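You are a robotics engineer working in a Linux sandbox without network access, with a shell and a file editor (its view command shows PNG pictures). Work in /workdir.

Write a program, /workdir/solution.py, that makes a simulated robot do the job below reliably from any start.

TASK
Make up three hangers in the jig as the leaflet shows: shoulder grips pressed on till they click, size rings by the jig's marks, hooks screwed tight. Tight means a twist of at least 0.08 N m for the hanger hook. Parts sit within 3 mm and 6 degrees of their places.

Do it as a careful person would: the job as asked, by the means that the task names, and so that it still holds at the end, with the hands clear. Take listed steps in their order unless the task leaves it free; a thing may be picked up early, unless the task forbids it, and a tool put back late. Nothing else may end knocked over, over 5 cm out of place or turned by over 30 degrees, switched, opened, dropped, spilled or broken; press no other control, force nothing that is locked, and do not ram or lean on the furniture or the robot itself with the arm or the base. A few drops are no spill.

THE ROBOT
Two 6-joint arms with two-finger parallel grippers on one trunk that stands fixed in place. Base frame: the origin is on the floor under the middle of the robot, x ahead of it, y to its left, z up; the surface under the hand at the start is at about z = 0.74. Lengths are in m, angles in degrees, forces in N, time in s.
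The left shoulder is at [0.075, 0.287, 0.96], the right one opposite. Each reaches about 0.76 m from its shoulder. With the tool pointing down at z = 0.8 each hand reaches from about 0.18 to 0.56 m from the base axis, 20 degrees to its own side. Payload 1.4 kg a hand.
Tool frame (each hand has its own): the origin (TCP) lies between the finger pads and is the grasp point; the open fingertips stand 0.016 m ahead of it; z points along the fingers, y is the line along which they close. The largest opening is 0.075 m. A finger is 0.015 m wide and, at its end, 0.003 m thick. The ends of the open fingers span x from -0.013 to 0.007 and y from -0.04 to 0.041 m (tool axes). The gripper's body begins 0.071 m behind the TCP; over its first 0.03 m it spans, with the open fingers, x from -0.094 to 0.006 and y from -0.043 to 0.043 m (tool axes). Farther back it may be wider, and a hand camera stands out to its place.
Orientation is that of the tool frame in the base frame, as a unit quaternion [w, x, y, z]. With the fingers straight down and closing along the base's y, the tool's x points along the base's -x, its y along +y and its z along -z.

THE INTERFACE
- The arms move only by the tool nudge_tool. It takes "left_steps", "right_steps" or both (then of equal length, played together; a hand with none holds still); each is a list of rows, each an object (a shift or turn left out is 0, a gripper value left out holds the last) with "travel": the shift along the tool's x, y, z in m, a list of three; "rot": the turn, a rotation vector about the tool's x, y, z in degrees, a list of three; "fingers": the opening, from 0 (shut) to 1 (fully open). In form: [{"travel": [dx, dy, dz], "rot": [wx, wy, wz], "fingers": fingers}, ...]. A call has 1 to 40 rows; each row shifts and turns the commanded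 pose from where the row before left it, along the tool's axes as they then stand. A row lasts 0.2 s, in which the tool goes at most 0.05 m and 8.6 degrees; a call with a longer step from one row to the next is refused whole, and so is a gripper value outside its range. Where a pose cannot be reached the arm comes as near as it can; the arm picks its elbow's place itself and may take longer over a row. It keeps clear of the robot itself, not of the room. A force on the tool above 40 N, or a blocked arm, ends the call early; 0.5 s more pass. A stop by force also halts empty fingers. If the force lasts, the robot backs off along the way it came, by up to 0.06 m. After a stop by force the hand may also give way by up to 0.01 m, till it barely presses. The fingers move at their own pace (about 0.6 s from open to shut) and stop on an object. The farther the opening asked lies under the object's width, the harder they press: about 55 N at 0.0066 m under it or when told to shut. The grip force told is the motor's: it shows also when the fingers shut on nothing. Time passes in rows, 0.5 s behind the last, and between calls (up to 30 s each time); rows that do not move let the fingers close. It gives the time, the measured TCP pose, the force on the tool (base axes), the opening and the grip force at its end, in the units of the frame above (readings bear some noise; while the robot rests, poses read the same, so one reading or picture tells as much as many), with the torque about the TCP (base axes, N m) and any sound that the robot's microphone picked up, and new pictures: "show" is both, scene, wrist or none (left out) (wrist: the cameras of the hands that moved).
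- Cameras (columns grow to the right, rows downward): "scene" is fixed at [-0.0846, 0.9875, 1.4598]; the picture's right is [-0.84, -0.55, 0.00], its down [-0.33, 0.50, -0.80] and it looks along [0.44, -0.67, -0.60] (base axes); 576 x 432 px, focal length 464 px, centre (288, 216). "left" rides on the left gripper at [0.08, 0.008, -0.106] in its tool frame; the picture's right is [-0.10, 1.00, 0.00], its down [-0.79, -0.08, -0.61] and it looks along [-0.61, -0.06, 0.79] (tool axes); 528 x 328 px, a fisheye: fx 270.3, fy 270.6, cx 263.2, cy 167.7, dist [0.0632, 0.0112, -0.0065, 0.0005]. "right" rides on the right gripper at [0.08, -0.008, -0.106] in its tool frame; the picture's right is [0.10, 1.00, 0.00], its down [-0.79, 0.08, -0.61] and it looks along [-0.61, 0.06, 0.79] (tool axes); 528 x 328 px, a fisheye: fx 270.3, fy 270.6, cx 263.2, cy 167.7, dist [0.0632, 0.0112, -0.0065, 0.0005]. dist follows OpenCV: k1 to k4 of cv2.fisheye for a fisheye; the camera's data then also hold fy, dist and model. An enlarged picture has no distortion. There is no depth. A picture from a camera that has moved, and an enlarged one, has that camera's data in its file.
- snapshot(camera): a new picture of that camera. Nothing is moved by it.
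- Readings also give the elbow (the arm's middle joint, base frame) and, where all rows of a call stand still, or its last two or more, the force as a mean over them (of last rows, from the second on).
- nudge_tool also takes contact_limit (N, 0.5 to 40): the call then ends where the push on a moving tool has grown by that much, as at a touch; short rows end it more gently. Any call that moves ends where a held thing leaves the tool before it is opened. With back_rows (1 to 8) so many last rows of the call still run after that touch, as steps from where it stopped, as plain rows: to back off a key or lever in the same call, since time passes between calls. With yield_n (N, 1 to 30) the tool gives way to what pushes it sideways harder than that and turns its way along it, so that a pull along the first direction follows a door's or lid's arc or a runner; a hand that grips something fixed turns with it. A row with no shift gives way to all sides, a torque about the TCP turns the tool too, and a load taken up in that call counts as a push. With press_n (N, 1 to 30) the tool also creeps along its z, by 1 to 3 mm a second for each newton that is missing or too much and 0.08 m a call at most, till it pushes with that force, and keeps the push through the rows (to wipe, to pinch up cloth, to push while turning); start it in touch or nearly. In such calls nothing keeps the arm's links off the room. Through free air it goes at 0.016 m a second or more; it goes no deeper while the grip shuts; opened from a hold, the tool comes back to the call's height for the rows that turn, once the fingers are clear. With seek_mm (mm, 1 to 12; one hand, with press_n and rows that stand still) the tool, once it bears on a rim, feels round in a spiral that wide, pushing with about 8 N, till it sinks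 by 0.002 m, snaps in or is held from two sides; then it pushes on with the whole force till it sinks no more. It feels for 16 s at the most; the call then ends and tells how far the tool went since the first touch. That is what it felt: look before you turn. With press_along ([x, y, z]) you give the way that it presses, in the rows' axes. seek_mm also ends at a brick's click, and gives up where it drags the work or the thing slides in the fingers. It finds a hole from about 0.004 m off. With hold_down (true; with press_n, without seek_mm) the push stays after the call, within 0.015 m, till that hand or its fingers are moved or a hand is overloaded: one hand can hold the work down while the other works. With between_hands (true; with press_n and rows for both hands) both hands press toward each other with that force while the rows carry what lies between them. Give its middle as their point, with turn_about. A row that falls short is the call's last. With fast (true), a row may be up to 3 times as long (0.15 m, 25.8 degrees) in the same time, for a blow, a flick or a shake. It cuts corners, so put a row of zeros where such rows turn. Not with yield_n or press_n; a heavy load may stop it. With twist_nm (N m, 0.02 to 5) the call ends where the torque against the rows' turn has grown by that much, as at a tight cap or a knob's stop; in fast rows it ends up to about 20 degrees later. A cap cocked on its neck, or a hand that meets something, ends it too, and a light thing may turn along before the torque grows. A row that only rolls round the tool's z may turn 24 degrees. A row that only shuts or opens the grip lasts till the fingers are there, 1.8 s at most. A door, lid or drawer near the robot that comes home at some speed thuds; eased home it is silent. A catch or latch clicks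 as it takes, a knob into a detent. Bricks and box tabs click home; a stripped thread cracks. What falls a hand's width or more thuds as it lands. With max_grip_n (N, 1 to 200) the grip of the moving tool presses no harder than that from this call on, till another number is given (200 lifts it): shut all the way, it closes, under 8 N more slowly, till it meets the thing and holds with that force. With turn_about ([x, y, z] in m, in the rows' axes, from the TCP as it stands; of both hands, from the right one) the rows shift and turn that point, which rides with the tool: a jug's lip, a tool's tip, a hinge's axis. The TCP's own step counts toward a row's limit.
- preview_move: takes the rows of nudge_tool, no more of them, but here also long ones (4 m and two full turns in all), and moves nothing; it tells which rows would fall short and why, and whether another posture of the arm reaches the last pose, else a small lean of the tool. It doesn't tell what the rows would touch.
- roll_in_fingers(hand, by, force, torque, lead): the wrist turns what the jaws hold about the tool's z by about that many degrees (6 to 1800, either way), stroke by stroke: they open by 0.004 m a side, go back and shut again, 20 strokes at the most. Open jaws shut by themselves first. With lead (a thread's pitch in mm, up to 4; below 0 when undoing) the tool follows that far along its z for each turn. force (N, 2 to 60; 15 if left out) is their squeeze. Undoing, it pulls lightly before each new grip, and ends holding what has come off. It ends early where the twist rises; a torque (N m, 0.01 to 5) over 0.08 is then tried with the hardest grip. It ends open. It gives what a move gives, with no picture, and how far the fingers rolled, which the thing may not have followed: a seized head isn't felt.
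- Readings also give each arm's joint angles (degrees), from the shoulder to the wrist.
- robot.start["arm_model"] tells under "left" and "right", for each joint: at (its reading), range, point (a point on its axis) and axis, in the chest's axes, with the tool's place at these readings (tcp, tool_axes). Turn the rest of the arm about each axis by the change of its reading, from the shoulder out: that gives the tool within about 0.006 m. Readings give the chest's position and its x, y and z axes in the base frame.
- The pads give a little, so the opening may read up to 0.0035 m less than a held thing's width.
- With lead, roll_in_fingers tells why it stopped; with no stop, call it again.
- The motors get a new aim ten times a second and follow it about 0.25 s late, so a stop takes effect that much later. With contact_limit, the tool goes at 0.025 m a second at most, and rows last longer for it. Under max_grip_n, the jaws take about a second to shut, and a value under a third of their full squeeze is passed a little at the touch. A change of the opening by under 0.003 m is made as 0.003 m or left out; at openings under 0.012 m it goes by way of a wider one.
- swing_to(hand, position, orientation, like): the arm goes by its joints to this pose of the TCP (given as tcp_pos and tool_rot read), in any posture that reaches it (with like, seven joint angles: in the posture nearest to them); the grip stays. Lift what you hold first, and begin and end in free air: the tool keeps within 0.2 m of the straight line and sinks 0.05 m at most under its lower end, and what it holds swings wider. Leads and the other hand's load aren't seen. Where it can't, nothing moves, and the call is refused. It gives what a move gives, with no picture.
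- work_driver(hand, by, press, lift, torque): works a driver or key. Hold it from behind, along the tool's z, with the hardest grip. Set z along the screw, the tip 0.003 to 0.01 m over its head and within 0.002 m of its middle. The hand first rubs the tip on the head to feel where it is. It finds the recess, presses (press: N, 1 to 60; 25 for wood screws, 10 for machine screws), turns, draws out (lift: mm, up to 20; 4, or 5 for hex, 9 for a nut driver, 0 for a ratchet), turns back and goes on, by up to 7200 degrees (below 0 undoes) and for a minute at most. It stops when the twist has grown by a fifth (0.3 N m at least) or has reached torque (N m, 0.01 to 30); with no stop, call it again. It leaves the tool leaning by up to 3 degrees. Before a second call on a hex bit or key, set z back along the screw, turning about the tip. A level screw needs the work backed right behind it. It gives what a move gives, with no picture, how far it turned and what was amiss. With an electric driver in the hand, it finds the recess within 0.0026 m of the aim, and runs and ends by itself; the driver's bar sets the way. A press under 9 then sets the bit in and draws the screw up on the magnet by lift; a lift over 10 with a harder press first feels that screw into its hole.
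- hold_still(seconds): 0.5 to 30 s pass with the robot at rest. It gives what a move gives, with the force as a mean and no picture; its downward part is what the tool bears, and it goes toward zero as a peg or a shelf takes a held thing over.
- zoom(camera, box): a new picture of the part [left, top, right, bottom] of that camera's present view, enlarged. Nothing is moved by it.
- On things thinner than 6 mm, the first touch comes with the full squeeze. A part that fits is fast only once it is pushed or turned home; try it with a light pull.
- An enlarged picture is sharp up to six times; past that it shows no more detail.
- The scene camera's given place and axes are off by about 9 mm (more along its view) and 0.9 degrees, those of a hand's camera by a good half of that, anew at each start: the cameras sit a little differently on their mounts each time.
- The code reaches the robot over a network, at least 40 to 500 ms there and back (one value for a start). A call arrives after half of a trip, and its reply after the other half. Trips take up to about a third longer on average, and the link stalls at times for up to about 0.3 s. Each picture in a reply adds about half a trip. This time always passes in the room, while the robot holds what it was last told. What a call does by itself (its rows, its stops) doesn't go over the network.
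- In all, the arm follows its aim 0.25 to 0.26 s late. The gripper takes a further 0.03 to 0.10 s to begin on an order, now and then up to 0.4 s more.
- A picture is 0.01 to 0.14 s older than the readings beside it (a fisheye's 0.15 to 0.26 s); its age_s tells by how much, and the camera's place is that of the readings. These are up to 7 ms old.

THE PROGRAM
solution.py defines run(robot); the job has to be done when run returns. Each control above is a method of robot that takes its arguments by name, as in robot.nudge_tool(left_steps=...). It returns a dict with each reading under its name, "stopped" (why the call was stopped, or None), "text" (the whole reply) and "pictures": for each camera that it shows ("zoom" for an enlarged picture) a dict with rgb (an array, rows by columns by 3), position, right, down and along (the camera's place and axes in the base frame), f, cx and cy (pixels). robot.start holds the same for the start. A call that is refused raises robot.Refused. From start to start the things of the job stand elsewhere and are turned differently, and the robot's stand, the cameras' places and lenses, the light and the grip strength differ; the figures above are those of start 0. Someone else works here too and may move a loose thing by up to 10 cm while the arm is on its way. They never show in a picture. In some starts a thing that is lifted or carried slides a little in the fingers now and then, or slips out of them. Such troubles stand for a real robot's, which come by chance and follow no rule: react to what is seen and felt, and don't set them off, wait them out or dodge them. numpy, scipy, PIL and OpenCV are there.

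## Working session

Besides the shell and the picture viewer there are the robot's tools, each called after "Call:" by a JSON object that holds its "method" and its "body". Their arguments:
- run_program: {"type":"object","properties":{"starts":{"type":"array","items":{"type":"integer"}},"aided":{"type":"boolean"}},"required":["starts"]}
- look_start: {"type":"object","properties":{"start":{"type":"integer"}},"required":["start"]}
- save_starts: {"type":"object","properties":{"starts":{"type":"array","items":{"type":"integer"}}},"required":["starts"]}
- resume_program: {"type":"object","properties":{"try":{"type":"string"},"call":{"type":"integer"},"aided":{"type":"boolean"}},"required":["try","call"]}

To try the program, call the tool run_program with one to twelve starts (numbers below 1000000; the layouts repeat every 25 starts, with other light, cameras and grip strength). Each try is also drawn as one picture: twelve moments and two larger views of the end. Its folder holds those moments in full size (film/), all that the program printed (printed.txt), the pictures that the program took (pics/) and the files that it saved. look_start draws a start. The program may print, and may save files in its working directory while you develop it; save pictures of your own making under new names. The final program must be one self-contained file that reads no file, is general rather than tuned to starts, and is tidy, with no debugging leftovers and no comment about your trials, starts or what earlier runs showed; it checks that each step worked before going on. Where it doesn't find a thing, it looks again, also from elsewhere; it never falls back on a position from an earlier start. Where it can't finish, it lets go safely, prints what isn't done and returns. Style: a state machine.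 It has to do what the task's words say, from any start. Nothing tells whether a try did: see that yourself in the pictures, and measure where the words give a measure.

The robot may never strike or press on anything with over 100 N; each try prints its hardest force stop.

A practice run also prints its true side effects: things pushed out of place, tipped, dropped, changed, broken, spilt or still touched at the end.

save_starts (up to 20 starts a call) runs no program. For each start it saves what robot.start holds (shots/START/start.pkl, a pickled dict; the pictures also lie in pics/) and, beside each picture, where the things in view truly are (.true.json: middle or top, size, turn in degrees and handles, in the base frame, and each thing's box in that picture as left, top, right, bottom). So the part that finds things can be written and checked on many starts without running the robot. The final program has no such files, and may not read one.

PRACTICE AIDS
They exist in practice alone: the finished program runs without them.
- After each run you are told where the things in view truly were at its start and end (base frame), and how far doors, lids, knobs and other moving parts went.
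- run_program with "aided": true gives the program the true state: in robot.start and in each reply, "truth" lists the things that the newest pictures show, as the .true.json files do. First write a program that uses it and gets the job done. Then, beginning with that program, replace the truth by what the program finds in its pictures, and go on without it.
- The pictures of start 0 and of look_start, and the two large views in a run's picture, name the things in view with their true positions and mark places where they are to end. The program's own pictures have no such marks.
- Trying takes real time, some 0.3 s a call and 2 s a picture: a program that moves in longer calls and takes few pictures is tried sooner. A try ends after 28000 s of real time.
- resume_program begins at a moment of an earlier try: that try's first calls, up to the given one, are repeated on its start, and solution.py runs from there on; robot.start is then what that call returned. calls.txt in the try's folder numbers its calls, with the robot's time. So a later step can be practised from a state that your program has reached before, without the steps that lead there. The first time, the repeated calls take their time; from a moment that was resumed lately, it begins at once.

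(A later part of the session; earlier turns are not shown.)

Call:
{"method": "run_program", "body": {"starts": [102,105,106,108,110,111,113,118,120,121,126,134]}}

```text
start 102: the program ran to its end; ended at 2826 s after 1884 calls; force stops 0; side effects: none; picture: runs/049_start102/film.png
truly, at the start (base frame, m): hanger bar middle [0.463, 0.593, 0.746], turned -178.0 degrees; red size ring middle [0.456, -0.207, 0.747], turned 18.0 degrees; hanger bar middle [0.483, 0.743, 0.746], turned 178.0 degrees; green size ring middle [0.31, -0.136, 0.747], turned 3.0 degrees; hanger bar middle [0.473, 0.044, 0.746], turned -11.0 degrees; yellow size ring middle [0.331, -0.063, 0.747], turned 1.0 degrees; hanger hook middle [0.696, -0.079, 0.794], turned -86.0 degrees; shoulder grip middle [0.35, 0.442, 0.748], turned 58.0 degrees; shoulder grip middle [0.328, 0.377, 0.748], turned 156.0 degrees; hanger hook middle [0.627, -0.083, 0.794], turned -86.0 degrees; shoulder grip middle [0.287, 0.262, 0.748], turned -64.0 degrees; shoulder grip middle [0.299, 0.326, 0.748], turned 1.0 degrees; hanger hook middle [0.557, -0.088, 0.794], turned -86.0 degrees; shoulder grip middle [0.364, 0.311, 0.748], turned 178.0 degrees; shoulder grip middle [0.325, 0.176, 0.748], turned -104.0 degrees; hook holder middle [0.627, -0.083, 0.751], turned -86.0 degrees
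truly, at the end (base frame, m): hanger bar middle [0.495, 0.321, 0.819], turned 90.0 degrees; red size ring middle [0.565, 0.319, 0.851], turned 41.0 degrees; hanger bar middle [0.425, 0.32, 0.819], turned 90.0 degrees; green size ring middle [0.496, 0.321, 0.851], turned 41.0 degrees; hanger bar middle [0.565, 0.32, 0.819], turned 90.0 degrees; yellow size ring middle [0.426, 0.32, 0.851], turned 45.0 degrees; hanger hook middle [0.425, 0.32, 0.9], turned -89.0 degrees; shoulder grip middle [0.565, 0.476, 0.789], turned 90.0 degrees; shoulder grip middle [0.565, 0.164, 0.789], turned 89.0 degrees; hanger hook middle [0.495, 0.321, 0.9], turned -92.0 degrees; shoulder grip middle [0.495, 0.165, 0.789], turned -90.0 degrees; hanger hook middle [0.565, 0.32, 0.9], turned -91.0 degrees; shoulder grip middle [0.424, 0.164, 0.789], turned -91.0 degrees
All three hangers are made up.
calls 1884 cpu 308 done 15 MB 154

start 105: the program ran to its end; ended at 3178 s after 2226 calls; force stops 0; side effects: none; picture: runs/049_start105/film.png
truly, at the start (base frame, m): hanger bar middle [0.525, 0.504, 0.746], turned 180.0 degrees; red size ring middle [0.476, -0.183, 0.747], turned -20.0 degrees; hanger bar middle [0.555, 0.649, 0.746], turned -168.0 degrees; green size ring middle [0.415, -0.252, 0.747], turned -163.0 degrees; hanger bar middle [0.516, -0.088, 0.746], turned 2.0 degrees; yellow size ring middle [0.371, -0.173, 0.747], turned -92.0 degrees; hanger hook middle [0.689, -0.187, 0.794], turned -87.0 degrees; shoulder grip middle [0.389, 0.298, 0.748], turned 141.0 degrees; shoulder grip middle [0.406, 0.396, 0.748], turned 169.0 degrees; hanger hook middle [0.62, -0.19, 0.794], turned -87.0 degrees; shoulder grip middle [0.34, 0.367,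 0.748], turned -114.0 degrees; shoulder grip middle [0.362, 0.196, 0.748], turned 20.0 degrees; hanger hook middle [0.55, -0.193, 0.794], turned -87.0 degrees; shoulder grip middle [0.397, 0.141, 0.748], turned 129.0 degrees; shoulder grip middle [0.33, 0.088, 0.748], turned 88.0 degrees; hook holder middle [0.62, -0.19, 0.751], turned -87.0 degrees
truly, at the end (base frame, m): hanger bar middle [0.475, 0.22, 0.819], turned 90.0 degrees; red size ring middle [0.616, 0.22, 0.851], turned 6.0 degrees; hanger bar middle [0.545, 0.22, 0.819], turned 90.0 degrees; green size ring middle [0.545, 0.22, 0.851], turned -142.0 degrees; hanger bar middle [0.615, 0.22, 0.82], turned 90.0 degrees; yellow size ring middle [0.475, 0.22, 0.851], turned -91.0 degrees; hanger hook middle [0.545, 0.22, 0.9], turned -86.0 degrees; shoulder grip middle [0.545, 0.064, 0.789], turned 90.0 degrees; shoulder grip middle [0.474, 0.064, 0.789], turned 90.0 degrees; hanger hook middle [0.475, 0.22, 0.9], turned -89.0 degrees; shoulder grip middle [0.476, 0.376, 0.789], turned -90.0 degrees; shoulder grip middle [0.545, 0.376, 0.789], turned 90.0 degrees; hanger hook middle [0.615, 0.22, 0.9], turned -90.0 degrees; shoulder grip middle [0.614, 0.064, 0.789], turned 89.0 degrees; shoulder grip middle [0.616, 0.376, 0.789], turned 90.0 degrees
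FASTEN: the left arm was stopped: stopped in row 1 (left hand): the he
FASTEN: the bar is not to be seen
All three hangers are made up.
calls 2226 cpu 324 done 15 MB 154

start 106: the program ran to its end; ended at 2724 s after 1791 calls; force stops 0; side effects: none; picture: runs/049_start106/film.png
truly, at the start (base frame, m): hanger bar middle [0.475, 0.504, 0.746], turned 180.0 degrees; red size ring middle [0.424, -0.312, 0.747], turned -2.0 degrees; hanger bar middle [0.496, 0.642, 0.746], turned -175.0 degrees; green size ring middle [0.349, -0.099, 0.747], turned -63.0 degrees; hanger bar middle [0.568, -0.094, 0.746], turned 4.0 degrees; yellow size ring middle [0.349, -0.186, 0.747], turned -24.0 degrees; hanger hook middle [0.625, -0.216, 0.794], turned -95.0 degrees; shoulder grip middle [0.352, 0.363, 0.748], turned 21.0 degrees; shoulder grip middle [0.353, 0.246, 0.748], turned -110.0 degrees; hanger hook middle [0.555, -0.21, 0.794], turned -95.0 degrees; shoulder grip middle [0.303, 0.245, 0.748], turned -119.0 degrees; shoulder grip middle [0.303, 0.169, 0.748], turned -8.0 degrees; hanger hook middle [0.486, -0.203, 0.794], turned -95.0 degrees; shoulder grip middle [0.356, 0.123, 0.748], turned 176.0 degrees; shoulder grip middle [0.34, -0.008, 0.748], turned 138.0 degrees; scrap tray middle [0.47, -0.62, 0.755], turned -90.0 degrees
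truly, at the end (base frame, m): hanger bar middle [0.565, 0.22, 0.819], turned 90.0 degrees; red size ring middle [0.565, 0.22, 0.851], turned 0.0 degrees; hanger bar middle [0.495, 0.22, 0.819], turned 90.0 degrees; green size ring middle [0.495, 0.221, 0.851], turned -58.0 degrees; hanger bar middle [0.425, 0.22, 0.819], turned 90.0 degrees; yellow size ring middle [0.425, 0.22, 0.851], turned -31.0 degrees; hanger hook middle [0.425, 0.22, 0.9], turned -88.0 degrees; shoulder grip middle [0.495, 0.376, 0.789], turned 90.0 degrees; shoulder grip middle [0.564, 0.064, 0.789], turned -90.0 degrees; hanger hook middle [0.495, 0.22, 0.9], turned -87.0 degrees; shoulder grip middle [0.425, 0.376, 0.789], turned -90.0 degrees; shoulder grip middle [0.566, 0.376, 0.789], turned 89.0 degrees; hanger hook middle [0.565, 0.22, 0.9], turned -91.0 degrees; shoulder grip middle [0.425, 0.064, 0.789], turned -91.0 degrees; shoulder grip middle [0.496, 0.064, 0.789], turned -90.0 degrees
All three hangers are made up.
calls 1791 cpu 313 done 15 MB 154

start 108: the program ran to its end; ended at 2725 s after 1767 calls; force stops 0; side effects: none; picture: runs/049_start108/film.png
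truly, at the start (base frame, m): hanger bar middle [0.406, 0.6, 0.746], turned 179.0 degrees; red size ring middle [0.41, -0.143, 0.747], turned 110.0 degrees; hanger bar middle [0.525, 0.738, 0.746], turned -177.0 degrees; green size ring middle [0.287, -0.092, 0.747], turned 145.0 degrees; hanger bar middle [0.427, 0.001, 0.746], turned 2.0 degrees; yellow size ring middle [0.468, -0.2, 0.747], turned 38.0 degrees; hanger hook middle [0.666, -0.119, 0.794], turned -95.0 degrees; shoulder grip middle [0.262, 0.5, 0.748], turned 55.0 degrees; shoulder grip middle [0.258, 0.393, 0.748], turned -146.0 degrees; hanger hook middle [0.596, -0.113, 0.794], turned -95.0 degrees; shoulder grip middle [0.258, 0.319, 0.748], turned 76.0 degrees; shoulder grip middle [0.312, 0.322, 0.748], turned 103.0 degrees; hanger hook middle [0.527, -0.106, 0.794], turned -95.0 degrees; shoulder grip middle [0.272, 0.221, 0.748], turned -61.0 degrees; shoulder grip middle [0.253, 0.11, 0.748], turned 81.0 degrees; scrap tray middle [0.42, -0.52, 0.755], turned -90.0 degrees
truly, at the end (base frame, m): hanger bar middle [0.515, 0.321, 0.819], turned 90.0 degrees; red size ring middle [0.514, 0.321, 0.851], turned 105.0 degrees; hanger bar middle [0.375, 0.32, 0.819], turned 90.0 degrees; green size ring middle [0.445, 0.321, 0.851], turned -180.0 degrees; hanger bar middle [0.445, 0.321, 0.819], turned 90.0 degrees; yellow size ring middle [0.375, 0.319, 0.851], turned 111.0 degrees; hanger hook middle [0.375, 0.32, 0.9], turned -90.0 degrees; shoulder grip middle [0.515, 0.477, 0.789], turned 90.0 degrees; shoulder grip middle [0.376, 0.476, 0.789], turned -90.0 degrees; hanger hook middle [0.445, 0.321, 0.9], turned -91.0 degrees; shoulder grip middle [0.374, 0.164, 0.789], turned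 -90.0 degrees; shoulder grip middle [0.444, 0.165, 0.789], turned -90.0 degrees; hanger hook middle [0.515, 0.321, 0.9], turned -88.0 degrees; shoulder grip middle [0.445, 0.477, 0.789], turned 90.0 degrees; shoulder grip middle [0.515, 0.165, 0.789], turned 91.0 degrees; scrap tray middle [0.42, -0.52, 0.755], turned -90.0 degrees
All three hangers are made up.
calls 1767 cpu 300 done 15 MB 154

start 110: the program ran to its end; ended at 2573 s after 1826 calls; force stops 0; side effects: none; picture: runs/049_start110/film.png
truly, at the start (base frame, m): hanger bar middle [0.51, 0.496, 0.746], turned -179.0 degrees; red size ring middle [0.352, -0.194, 0.747], turned 49.0 degrees; hanger bar middle [0.488, 0.65, 0.746], turned -179.0 degrees; green size ring middle [0.312, -0.338, 0.747], turned 101.0 degrees; hanger bar middle [0.47, -0.068, 0.746], turned -1.0 degrees; yellow size ring middle [0.423, -0.221, 0.747], turned -4.0 degrees; hanger hook middle [0.655, -0.169, 0.794], turned -61.0 degrees; shoulder grip middle [0.337, 0.379, 0.748], turned -36.0 degrees; shoulder grip middle [0.34, 0.328, 0.748], turned -84.0 degrees; hanger hook middle [0.594, -0.203, 0.794], turned -61.0 degrees; shoulder grip middle [0.293, 0.224, 0.748], turned 87.0 degrees; shoulder grip middle [0.351, 0.271, 0.748], turned 113.0 degrees; hanger hook middle [0.533, -0.236, 0.794], turned -61.0 degrees; shoulder grip middle [0.35, 0.133, 0.748], turned -117.0 degrees; shoulder grip middle [0.305, 0.047, 0.748], turned -111.0 degrees; hook holder middle [0.594, -0.202, 0.751], turned -61.0 degrees
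truly, at the end (base frame, m): hanger bar middle [0.495, 0.22, 0.819], turned 90.0 degrees; red size ring middle [0.565, 0.221, 0.851], turned 110.0 degrees; hanger bar middle [0.565, 0.22, 0.82], turned 90.0 degrees; green size ring middle [0.495, 0.22, 0.851], turned 81.0 degrees; hanger bar middle [0.425, 0.22, 0.819], turned 90.0 degrees; yellow size ring middle [0.425, 0.221, 0.851], turned 37.0 degrees; hanger hook middle [0.425, 0.22, 0.9], turned -88.0 degrees; shoulder grip middle [0.496, 0.376, 0.789], turned -91.0 degrees; shoulder grip middle [0.495, 0.064, 0.789], turned -90.0 degrees; hanger hook middle [0.495, 0.22, 0.9], turned -87.0 degrees; shoulder grip middle [0.426, 0.376, 0.789], turned -90.0 degrees; shoulder grip middle [0.424, 0.065, 0.789], turned 90.0 degrees; hanger hook middle [0.564, 0.22, 0.9], turned -89.0 degrees; shoulder grip middle [0.564, 0.064, 0.789], turned -90.0 degrees; shoulder grip middle [0.566, 0.376, 0.789], turned -90.0 degrees
PICK: the grip is not where it was
All three hangers are made up.
calls 1826 cpu 283 done 15 MB 156

start 111: the program ran to its end; ended at 2884 s after 1877 calls; force stops 0; side effects: none; picture: runs/049_start111/film.png
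truly, at the start (base frame, m): hanger bar middle [0.52, 0.502, 0.746], turned -180.0 degrees; red size ring middle [0.376, -0.139, 0.747], turned 168.0 degrees; hanger bar middle [0.512, 0.651, 0.746], turned 174.0 degrees; green size ring middle [0.371, -0.188, 0.747], turned 152.0 degrees; hanger bar middle [0.462, -0.048, 0.746], turned 1.0 degrees; yellow size ring middle [0.456, -0.196, 0.747], turned 89.0 degrees; hanger hook middle [0.715, -0.17, 0.794], turned -70.0 degrees; shoulder grip middle [0.309, 0.349, 0.748], turned -80.0 degrees; shoulder grip middle [0.357, 0.293, 0.748], turned 19.0 degrees; hanger hook middle [0.65, -0.195, 0.794], turned -70.0 degrees; shoulder grip middle [0.313, 0.209, 0.748], turned -12.0 degrees; shoulder grip middle [0.368, 0.191, 0.748], turned -135.0 degrees; hanger hook middle [0.584, -0.219, 0.794], turned -70.0 degrees; shoulder grip middle [0.366, 0.106, 0.748], turned 0.0 degrees; shoulder grip middle [0.3, 0.055, 0.748], turned -164.0 degrees; scrap tray middle [0.47, -0.62, 0.755], turned -90.0 degrees
truly, at the end (base frame, m): hanger bar middle [0.495, 0.22, 0.819], turned 90.0 degrees; red size ring middle [0.564, 0.219, 0.851], turned 151.0 degrees; hanger bar middle [0.565, 0.219, 0.819], turned 90.0 degrees; green size ring middle [0.495, 0.22, 0.851], turned 159.0 degrees; hanger bar middle [0.425, 0.22, 0.819], turned 90.0 degrees; yellow size ring middle [0.425, 0.219, 0.851], turned 77.0 degrees; hanger hook middle [0.425, 0.22, 0.9], turned -89.0 degrees; shoulder grip middle [0.496, 0.376, 0.789], turned -90.0 degrees; shoulder grip middle [0.426, 0.376, 0.789], turned -90.0 degrees; hanger hook middle [0.495, 0.22, 0.9], turned -88.0 degrees; shoulder grip middle [0.564, 0.063, 0.789], turned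 90.0 degrees; shoulder grip middle [0.495, 0.064, 0.789], turned -90.0 degrees; hanger hook middle [0.565, 0.219, 0.9], turned -91.0 degrees; shoulder grip middle [0.425, 0.064, 0.789], turned 91.0 degrees; shoulder grip middle [0.566, 0.375, 0.789], turned -90.0 degrees
All three hangers are made up.
calls 1877 cpu 275 done 15 MB 153

start 113: the program ran to its end; ended at 2753 s after 1842 calls; force stops 0; side effects: none; picture: runs/049_start113/film.png
truly, at the start (base frame, m): hanger bar middle [0.525, 0.504, 0.746], turned 180.0 degrees; red size ring middle [0.369, -0.19, 0.747], turned 152.0 degrees; hanger bar middle [0.616, 0.613, 0.746], turned -179.0 degrees; green size ring middle [0.431, -0.234, 0.747], turned 121.0 degrees; hanger bar middle [0.501, -0.051, 0.746], turned -1.0 degrees; yellow size ring middle [0.48, -0.157, 0.747], turned -17.0 degrees; hanger hook middle [0.626, -0.234, 0.794], turned -99.0 degrees; shoulder grip middle [0.378, 0.317, 0.748], turned -30.0 degrees; shoulder grip middle [0.35, 0.389, 0.748], turned 12.0 degrees; hanger hook middle [0.557, -0.222, 0.794], turned -99.0 degrees; shoulder grip middle [0.397, 0.203, 0.748], turned -76.0 degrees; shoulder grip middle [0.347, 0.214, 0.748], turned 66.0 degrees; hanger hook middle [0.488, -0.211, 0.794], turned -99.0 degrees; shoulder grip middle [0.373, 0.136, 0.748], turned -88.0 degrees; shoulder grip middle [0.335, 0.038, 0.748], turned 117.0 degrees; hook holder middle [0.557, -0.222, 0.751], turned -99.0 degrees
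truly, at the end (base frame, m): hanger bar middle [0.615, 0.22, 0.82], turned 90.0 degrees; red size ring middle [0.616, 0.219, 0.851], turned 146.0 degrees; hanger bar middle [0.545, 0.22, 0.819], turned 90.0 degrees; green size ring middle [0.545, 0.221, 0.851], turned 148.0 degrees; hanger bar middle [0.475, 0.22, 0.819], turned 90.0 degrees; yellow size ring middle [0.475, 0.221, 0.851], turned -13.0 degrees; hanger hook middle [0.545, 0.22, 0.9], turned -90.0 degrees; shoulder grip middle [0.545, 0.064, 0.789], turned -90.0 degrees; shoulder grip middle [0.476, 0.376, 0.789], turned 90.0 degrees; hanger hook middle [0.475, 0.22, 0.9], turned -90.0 degrees; shoulder grip middle [0.614, 0.064, 0.789], turned -90.0 degrees; shoulder grip middle [0.474, 0.064, 0.789], turned 90.0 degrees; hanger hook middle [0.617, 0.22, 0.9], turned -86.0 degrees; shoulder grip middle [0.615, 0.376, 0.789], turned -90.0 degrees; shoulder grip middle [0.545, 0.376, 0.789], turned 90.0 degrees
All three hangers are made up.
calls 1842 cpu 259 done 15 MB 155

start 118: the program ran to its end; ended at 2509 s after 1753 calls; force stops 0; side effects: none; picture: runs/049_start118/film.png
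truly, at the start (base frame, m): hanger bar middle [0.425, 0.504, 0.746], turned 180.0 degrees; red size ring middle [0.402, -0.175, 0.747], turned 12.0 degrees; hanger bar middle [0.472, 0.647, 0.746], turned 173.0 degrees; green size ring middle [0.27, -0.13, 0.747], turned -91.0 degrees; hanger bar middle [0.432, -0.047, 0.746], turned -2.0 degrees; yellow size ring middle [0.422, -0.261, 0.747], turned -166.0 degrees; hanger hook middle [0.624, -0.197, 0.794], turned -100.0 degrees; shoulder grip middle [0.25, 0.421, 0.748], turned -110.0 degrees; shoulder grip middle [0.281, 0.339, 0.748], turned -177.0 degrees; hanger hook middle [0.555, -0.184, 0.794], turned -100.0 degrees; shoulder grip middle [0.327, 0.104, 0.748], turned -85.0 degrees; shoulder grip middle [0.275, 0.115, 0.748], turned 52.0 degrees; hanger hook middle [0.487, -0.172, 0.794], turned -100.0 degrees; shoulder grip middle [0.241, 0.193, 0.748], turned 153.0 degrees; shoulder grip middle [0.318, 0.04, 0.748], turned -92.0 degrees; hook holder middle [0.555, -0.184, 0.751], turned -100.0 degrees
truly, at the end (base frame, m): hanger bar middle [0.515, 0.22, 0.819], turned 90.0 degrees; red size ring middle [0.515, 0.221, 0.851], turned 3.0 degrees; hanger bar middle [0.445, 0.22, 0.819], turned 90.0 degrees; green size ring middle [0.445, 0.221, 0.851], turned -48.0 degrees; hanger bar middle [0.375, 0.221, 0.819], turned 90.0 degrees; yellow size ring middle [0.375, 0.221, 0.851], turned -169.0 degrees; hanger hook middle [0.375, 0.221, 0.9], turned -89.0 degrees; shoulder grip middle [0.444, 0.064, 0.789], turned 90.0 degrees; shoulder grip middle [0.514, 0.064, 0.789], turned 90.0 degrees; hanger hook middle [0.515, 0.22, 0.9], turned -88.0 degrees; shoulder grip middle [0.375, 0.065, 0.789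], turned -90.0 degrees; shoulder grip middle [0.445, 0.376, 0.789], turned -90.0 degrees; hanger hook middle [0.445, 0.22, 0.9], turned -87.0 degrees; shoulder grip middle [0.375, 0.377, 0.789], turned 90.0 degrees; shoulder grip middle [0.516, 0.376, 0.789], turned -91.0 degrees
DELIVER: the grip does not sit right in its spot
All three hangers are made up.
calls 1753 cpu 280 done 15 MB 154

start 120: the program ran to its end; ended at 3236 s after 1736 calls; force stops 0; side effects: none; picture: runs/049_start120/film.png
truly, at the start (base frame, m): hanger bar middle [0.471, 0.497, 0.746], turned 179.0 degrees; red size ring middle [0.396, -0.193, 0.747], turned -6.0 degrees; hanger bar middle [0.548, 0.647, 0.746], turned 173.0 degrees; green size ring middle [0.402, -0.134, 0.747], turned 152.0 degrees; hanger bar middle [0.532, -0.052, 0.746], turned -1.0 degrees; yellow size ring middle [0.348, -0.253, 0.747], turned -175.0 degrees; hanger hook middle [0.639, -0.205, 0.794], turned -79.0 degrees; shoulder grip middle [0.307, 0.351, 0.748], turned -128.0 degrees; shoulder grip middle [0.363, 0.355, 0.748], turned -173.0 degrees; hanger hook middle [0.57, -0.218, 0.794], turned -79.0 degrees; shoulder grip middle [0.296, 0.264, 0.748], turned -115.0 degrees; shoulder grip middle [0.333, 0.2, 0.748], turned -44.0 degrees; hanger hook middle [0.501, -0.231, 0.794], turned -79.0 degrees; shoulder grip middle [0.342, 0.131, 0.748], turned 4.0 degrees; shoulder grip middle [0.288, 0.138, 0.748], turned 3.0 degrees; hook holder middle [0.57, -0.218, 0.751], turned -79.0 degrees
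truly, at the end (base frame, m): hanger bar middle [0.565, 0.22, 0.819], turned 90.0 degrees; red size ring middle [0.565, 0.22, 0.851], turned -6.0 degrees; hanger bar middle [0.495, 0.22, 0.819], turned 90.0 degrees; green size ring middle [0.495, 0.221, 0.851], turned 144.0 degrees; hanger bar middle [0.425, 0.22, 0.819], turned 90.0 degrees; yellow size ring middle [0.425, 0.221, 0.851], turned -158.0 degrees; hanger hook middle [0.495, 0.22, 0.9], turned -89.0 degrees; shoulder grip middle [0.495, 0.064, 0.789], turned -90.0 degrees; shoulder grip middle [0.424, 0.064, 0.789], turned 90.0 degrees; hanger hook middle [0.425, 0.22, 0.9], turned -89.0 degrees; shoulder grip middle [0.425, 0.376, 0.789], turned -90.0 degrees; shoulder grip middle [0.564, 0.064, 0.789], turned -90.0 degrees; hanger hook middle [0.565, 0.22, 0.9], turned -93.0 degrees; shoulder grip middle [0.565, 0.376, 0.789], turned 90.0 degrees; shoulder grip middle [0.495, 0.376, 0.789], turned 90.0 degrees
All three hangers are made up.
calls 1736 cpu 311 done 15 MB 154

start 121: the program ran to its end; ended at 3415 s after 1779 calls; force stops 0; side effects: none; picture: runs/049_start121/film.png
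truly, at the start (base frame, m): hanger bar middle [0.512, 0.59, 0.746], turned 176.0 degrees; red size ring middle [0.292, -0.04, 0.747], turned -67.0 degrees; hanger bar middle [0.495, 0.753, 0.746], turned -167.0 degrees; green size ring middle [0.336, -0.032, 0.747], turned -61.0 degrees; hanger bar middle [0.486, 0.049, 0.746], turned 0.0 degrees; yellow size ring middle [0.421, -0.048, 0.747], turned -7.0 degrees; hanger hook middle [0.619, -0.058, 0.794], turned -83.0 degrees; shoulder grip middle [0.347, 0.485, 0.748], turned 92.0 degrees; shoulder grip middle [0.28, 0.491, 0.748], turned -48.0 degrees; hanger hook middle [0.549, -0.066, 0.794], turned -83.0 degrees; shoulder grip middle [0.314, 0.356, 0.748], turned 136.0 degrees; shoulder grip middle [0.348, 0.297, 0.748], turned -156.0 degrees; hanger hook middle [0.48, -0.074, 0.794], turned -83.0 degrees; shoulder grip middle [0.334, 0.151, 0.748], turned -50.0 degrees; shoulder grip middle [0.341, 0.227, 0.748], turned -43.0 degrees; scrap tray middle [0.47, -0.52, 0.755], turned -90.0 degrees
truly, at the end (base frame, m): hanger bar middle [0.425, 0.32, 0.819], turned 90.0 degrees; red size ring middle [0.565, 0.319, 0.851], turned 0.0 degrees; hanger bar middle [0.495, 0.32, 0.819], turned 90.0 degrees; green size ring middle [0.495, 0.321, 0.851], turned -61.0 degrees; hanger bar middle [0.565, 0.319, 0.819], turned -90.0 degrees; yellow size ring middle [0.425, 0.32, 0.851], turned 66.0 degrees; hanger hook middle [0.425, 0.32, 0.9], turned -92.0 degrees; shoulder grip middle [0.566, 0.475, 0.789], turned 90.0 degrees; shoulder grip middle [0.495, 0.164, 0.789], turned -90.0 degrees; hanger hook middle [0.495, 0.32, 0.9], turned -90.0 degrees; shoulder grip middle [0.425, 0.164, 0.789], turned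 90.0 degrees; shoulder grip middle [0.496, 0.476, 0.789], turned -91.0 degrees; hanger hook middle [0.565, 0.319, 0.9], turned -92.0 degrees; shoulder grip middle [0.564, 0.163, 0.789], turned -90.0 degrees; shoulder grip middle [0.426, 0.476, 0.789], turned 90.0 degrees; scrap tray middle [0.47, -0.52, 0.755], turned -90.0 degrees
All three hangers are made up.
calls 1779 cpu 249 done 15 MB 154

start 126: the program ran to its end; ended at 2987 s after 2092 calls; force stops 0; side effects: none; picture: runs/049_start126/film.png
truly, at the start (base frame, m): hanger bar middle [0.6, 0.349, 0.746], turned -178.0 degrees; red size ring middle [0.446, -0.389, 0.747], turned 17.0 degrees; hanger bar middle [0.578, 0.48, 0.746], turned 179.0 degrees; green size ring middle [0.392, -0.306, 0.747], turned 146.0 degrees; hanger bar middle [0.573, -0.203, 0.746], turned -1.0 degrees; yellow size ring middle [0.512, -0.426, 0.747], turned -67.0 degrees; hanger hook middle [0.648, -0.313, 0.794], turned -91.0 degrees; shoulder grip middle [0.385, 0.252, 0.748], turned -84.0 degrees; shoulder grip middle [0.436, 0.238, 0.748], turned 166.0 degrees; hanger hook middle [0.578, -0.312, 0.794], turned -91.0 degrees; shoulder grip middle [0.443, 0.091, 0.748], turned -126.0 degrees; shoulder grip middle [0.376, 0.093, 0.748], turned -49.0 degrees; hanger hook middle [0.508, -0.312, 0.794], turned -91.0 degrees; shoulder grip middle [0.406, 0.028, 0.748], turned 171.0 degrees; shoulder grip middle [0.397, -0.022, 0.748], turned 70.0 degrees; hook holder middle [0.578, -0.312, 0.751], turned -91.0 degrees
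truly, at the end (base frame, m): hanger bar middle [0.595, 0.07, 0.82], turned 90.0 degrees; red size ring middle [0.665, 0.07, 0.851], turned 81.0 degrees; hanger bar middle [0.665, 0.07, 0.819], turned 90.0 degrees; green size ring middle [0.596, 0.07, 0.851], turned -112.0 degrees; hanger bar middle [0.525, 0.07, 0.819], turned 90.0 degrees; yellow size ring middle [0.526, 0.07, 0.851], turned -25.0 degrees; hanger hook middle [0.525, 0.07, 0.9], turned -89.0 degrees; shoulder grip middle [0.526, 0.226, 0.789], turned -90.0 degrees; shoulder grip middle [0.595, -0.086, 0.789], turned 90.0 degrees; hanger hook middle [0.665, 0.07, 0.9], turned -87.0 degrees; shoulder grip middle [0.524, -0.086, 0.789], turned -90.0 degrees; shoulder grip middle [0.665, -0.086, 0.789], turned -90.0 degrees; hanger hook middle [0.597, 0.07, 0.9], turned -88.0 degrees; shoulder grip middle [0.594, 0.226, 0.789], turned -90.0 degrees; shoulder grip middle [0.665, 0.226, 0.789], turned 90.0 degrees
PICK: the ring is not where it was
All three hangers are made up.
calls 2092 cpu 292 done 15 MB 154

start 134: the program ran to its end; ended at 3474 s after 1997 calls; force stops 0; side effects: none; picture: runs/049_start134/film.png
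truly, at the start (base frame, m): hanger bar middle [0.557, 0.44, 0.746], turned 178.0 degrees; red size ring middle [0.392, -0.223, 0.747], turned -18.0 degrees; hanger bar middle [0.595, 0.58, 0.746], turned 178.0 degrees; green size ring middle [0.459, -0.339, 0.747], turned -161.0 degrees; hanger bar middle [0.573, -0.11, 0.746], turned 0.0 degrees; yellow size ring middle [0.559, -0.188, 0.747], turned -166.0 degrees; hanger hook middle [0.636, -0.241, 0.794], turned -88.0 degrees; shoulder grip middle [0.442, 0.282, 0.748], turned 28.0 degrees; shoulder grip middle [0.395, 0.197, 0.748], turned -147.0 degrees; hanger hook middle [0.566, -0.244, 0.794], turned -88.0 degrees; shoulder grip middle [0.469, 0.204, 0.748], turned 70.0 degrees; shoulder grip middle [0.442, 0.114, 0.748], turned 35.0 degrees; hanger hook middle [0.496, -0.246, 0.794], turned -88.0 degrees; shoulder grip middle [0.397, 0.062, 0.748], turned 11.0 degrees; shoulder grip middle [0.432, 0.0, 0.748], turned 172.0 degrees; hook holder middle [0.566, -0.244, 0.751], turned -88.0 degrees
truly, at the end (base frame, m): hanger bar middle [0.665, 0.17, 0.819], turned 90.0 degrees; red size ring middle [0.666, 0.17, 0.851], turned -17.0 degrees; hanger bar middle [0.595, 0.17, 0.819], turned 90.0 degrees; green size ring middle [0.595, 0.17, 0.851], turned 28.0 degrees; hanger bar middle [0.525, 0.17, 0.819], turned 90.0 degrees; yellow size ring middle [0.525, 0.17, 0.851], turned -162.0 degrees; hanger hook middle [0.595, 0.17, 0.9], turned -88.0 degrees; shoulder grip middle [0.525, 0.014, 0.789], turned 90.0 degrees; shoulder grip middle [0.595, 0.014, 0.789], turned -91.0 degrees; hanger hook middle [0.525, 0.17, 0.9], turned -89.0 degrees; shoulder grip middle [0.665, 0.014, 0.789], turned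 90.0 degrees; shoulder grip middle [0.665, 0.326, 0.789], turned 90.0 degrees; hanger hook middle [0.665, 0.17, 0.9], turned -91.0 degrees; shoulder grip middle [0.595, 0.326, 0.789], turned 90.0 degrees; shoulder grip middle [0.526, 0.326, 0.789], turned -90.0 degrees
All three hangers are made up.
calls 1997 cpu 320 done 15 MB 154
```

```bash
cd /workdir; rm -rf src_v8; cp -r src src_v8; grep -n -B9 -A3 '^!! FASTEN' runs/049_start105/log.txt | cut -c1-150; grep -h -E '^  (lean|centred)' runs/049_start*/log.txt | tr -d '\n' | sed 's/  centred/\n/g' | awk '{printf "%s | ",$0}' | tr -s ' '; echo; grep -c HEARD runs/049_start102/log.txt; grep -A60 '^INSPECT' runs/049_start102/log.txt | grep -E 'grip|depth' | head -12
```

```text
867-  turned 45 F15 gap 4.3 lag 0.6 -2.1 1.9 -0.1 1.0 -2.2
868-  turned 23 F20 gap 4.8 lag 0.4 -1.8 1.6 -0.4 0.8 -3.1
869-  turned 0 F20 gap 9.9 lag 0.1 -1.7 1.4 -0.4 0.4 -4.1
870-  o591 c1476 l jig 0.91/692/0.78/2 | 0.3 1.3 -0.1 0.1 -0.0 -0.0
871-  o592 c1477 l bar 0.99/134/0.98/0 | 0.1 0.2 -0.1 0.0 -0.3 0.1
872-  o593 c1477 l hook 0.88/274/0.97/3 | -0.1 0.2 0.3 -0.1 0.2 31.6
873-  depth -0.1 0.2 0.7 0.2 0.1 95.0
874-  TEXT 1485 stopped in row 1 (left hand): the held thing left the tool; the commanded pose is now the measured one | q 1 35 75 36 82 97
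875-  STOPPED stopped in row 1 (left hand): the held thing left the tool; the commanded pose is now the measured one call 1485 F -2.1 -0.7 1.3
876:!! FASTEN: the left arm was stopped: stopped in row 1 (left hand): the held thing left the tool; the commanded pose is now the measured one
877-RECOVER call 1485 cpu 226 [the hook of the far hanger] 
878-CHOOSE call 1491 cpu 226 [the hook of the far hanger] 
879-FASTEN call 1491 cpu 226 [the hook of the far hanger] 
--
883-  depth -0.2 0.1 1.0 -0.1 -0.0 97.3
884-  turned 190 F20 gap 7.8 lag 0.1 1.4 -1.2 0.2 0.7 -4.2
885-  turned 166 F20 gap 12.0 lag 0.2 1.1 -0.7 1.0 1.4 -4.6
886-  o597 c1510 l jig 0.89/690/0.68/3 | 0.4 -0.2 1.1 -0.1 -0.0 0.1
887-  o598 c1511 l bar 0.98/151/0.98/4 | -0.5 0.7 0.0 -0.1 1.7 -0.2
888-  o599 c1511 l hook 0.89/246/0.97/5 | -0.3 0.2 0.1 1.4 0.2 45.1
889-  depth -0.3 0.2 1.0 0.1 0.1 94.7
890-  TEXT 1516 stopped in row 1 (left hand): the held thing left the tool; the commanded pose is now the measured one | q 1 35 75 36 82 96
891-  STOPPED stopped in row 1 (left hand): the held thing left the tool; the commanded pose is now the measured one call 1516 F -2.1 0.7 0.3
892:!! FASTEN: the left arm was stopped: stopped in row 1 (left hand): the held thing left the tool; the commanded pose is now the measured one
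893-RECOVER call 1516 cpu 228 [the hook of the far hanger] 
894-CHOOSE call 1522 cpu 228 [the hook of the far hanger] 
895-FASTEN call 1522 cpu 228 [the hook of the far hanger] 
--
1022-  turned 136 F16 gap 3.5 lag 0.5 1.4 -0.8 -0.2 1.1 -1.5
1023-  turned 113 F16 gap 3.5 lag 0.3 1.3 -0.4 -0.1 0.8 -0.9
1024-  turned 90 F16 gap 3.5 lag 0.4 -1.3 1.3 -1.1 0.9 -1.4
1025-  turned 68 F16 gap 3.5 lag 0.5 -1.4 1.3 -0.4 0.7 -1.3
1026-  turned 45 F16 gap 3.6 lag 0.5 -1.1 0.8 0.1 0.6 -1.0
1027-  turned 23 F16 gap 3.6 lag 0.4 -1.1 0.8 -0.4 0.5 -1.5
1028-  turned 0 F16 gap 3.6 lag 0.1 -1.3 1.2 -1.4 0.1 -1.7
1029-  o660 c1803 l jig 0.79/695/0.68/54 | -4.3 1.5 -3.6 0.2 0.4 0.0
1030-  o661 c1804 l bar 0.52/302/0.56/32 BAD | -1.3 -0.0 -0.5 0.2 -2.8 -0.3
1031:!! FASTEN: the bar is not to be seen
1032-RECOVER call 1804 cpu 268 [the hook of the middle hanger] 
1033-CHOOSE call 1809 cpu 268 [the hook of the middle hanger] 
1034-FASTEN call 1809 cpu 268 [the hook of the middle hanger] 
 | 4.6 lean [-0.8 -0. -0. ] | 4.6 lean [-0.5 0.4 -0. ] | 4.6 lean [-0.8 0.1 -0. ] | 5.0 lean [-0.7 0.8 -0. ] | 4.8 lean [-0.8 0.3 -0. ] | 4.9 lean [ 0. -0.4 0. ] | 5.0 lean [-0.8 0.5 -0. ] | 4.7 lean [-1.1 0.4 -0. ] | 4.3 lean [-0.5 0.1 -0. ] | 4.8 lean [-0.9 0.4 -0. ] | 4.6 lean [-0.7 0.5 -0. ] | 4.4 lean [-0.5 -0.1 0. ] | 5.0 lean [-1.8 0.5 -0. ] | 4.3 lean [-0.7 0.4 -0. ] | 5.0 lean [-0.4 0.3 -0. ] | 4.7 lean [ 0.2 -0.3 0. ] | 5.3 lean [-0.6 0.6 0. ] | 4.2 lean [-0.4 0.1 0. ] | 4.8 lean [ 0.5 0.5 -0. ] | 5.2 lean [-1.2 0.3 -0. ] | 5.2 lean [-0.5 0.3 0. ] | 4.3 lean [-0.7 0.2 0. ] | 4.6 lean [-1.2 0.3 -0. ] | 4.3 lean [-1.4 -0.6 -0. ] | 5.1 lean [-1.2 -0.2 -0. ] | 4.3 lean [-1.1 0.3 -0. ] | 5.5 lean [-1. 0.3 -0. ] | 5.0 lean [-0.9 -0.4 -0. ] | 4.5 lean [-0.6 0.5 -0. ] | 4.2 lean [-0.6 0.4 0. ] | 5.1 lean [-4.3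 -1. 0. ] | 4.8 lean [-4.8 -0.3 0. ] | 4.8 lean [-4.6 -0.2 0. ] | 4.6 lean [0.3 0.5 0. ] | 5.3 lean [-0.6 0.3 -0. ] | 5.3 lean [-4.2 0.2 0. ] | 5.0 lean [-4.2 0.4 -0. ] | 5.8 lean [-2. 0. -0.] | 5.0 lean [-1.2 0.6 -0. ] | 4.8 lean [-0.6 0.3 -0. ] | 
6
  depth -0.5 0.2 0.1 0.1 0.4 -0.1
  depth -0.8 -0.5 0.2 -0.1 0.5 0.1
  depth -0.3 -0.3 -0.2 -0.0 0.2 -0.2
  o689 c1869 l grip 0.91/187/0.97/0 | 0.1 -0.0 -0.2 -0.2 -0.2 -0.1
  depth -0.1 0.0 -0.2 0.2 0.2 -0.1
  o691 c1870 l grip 0.91/189/0.97/0 | 0.0 0.1 -0.2 0.1 -0.2 -0.6
  depth 0.0 0.1 -0.2 0.1 -0.2 -0.6
  o693 c1871 l grip 0.95/214/0.97/1 | -0.0 0.1 -0.3 -0.3 0.8 -0.5
  depth -0.0 0.1 -0.3 -0.3 0.8 -0.5
  o695 c1872 l grip 0.92/220/0.97/0 | -0.2 0.1 -0.1 -0.1 0.5 -0.4
  depth -0.2 0.1 -0.1 -0.1 0.5 -0.4
  o697 c1873 l grip 0.90/222/0.93/0 | -0.0 -0.1 -0.3 -0.3 0.0 -0.2
```

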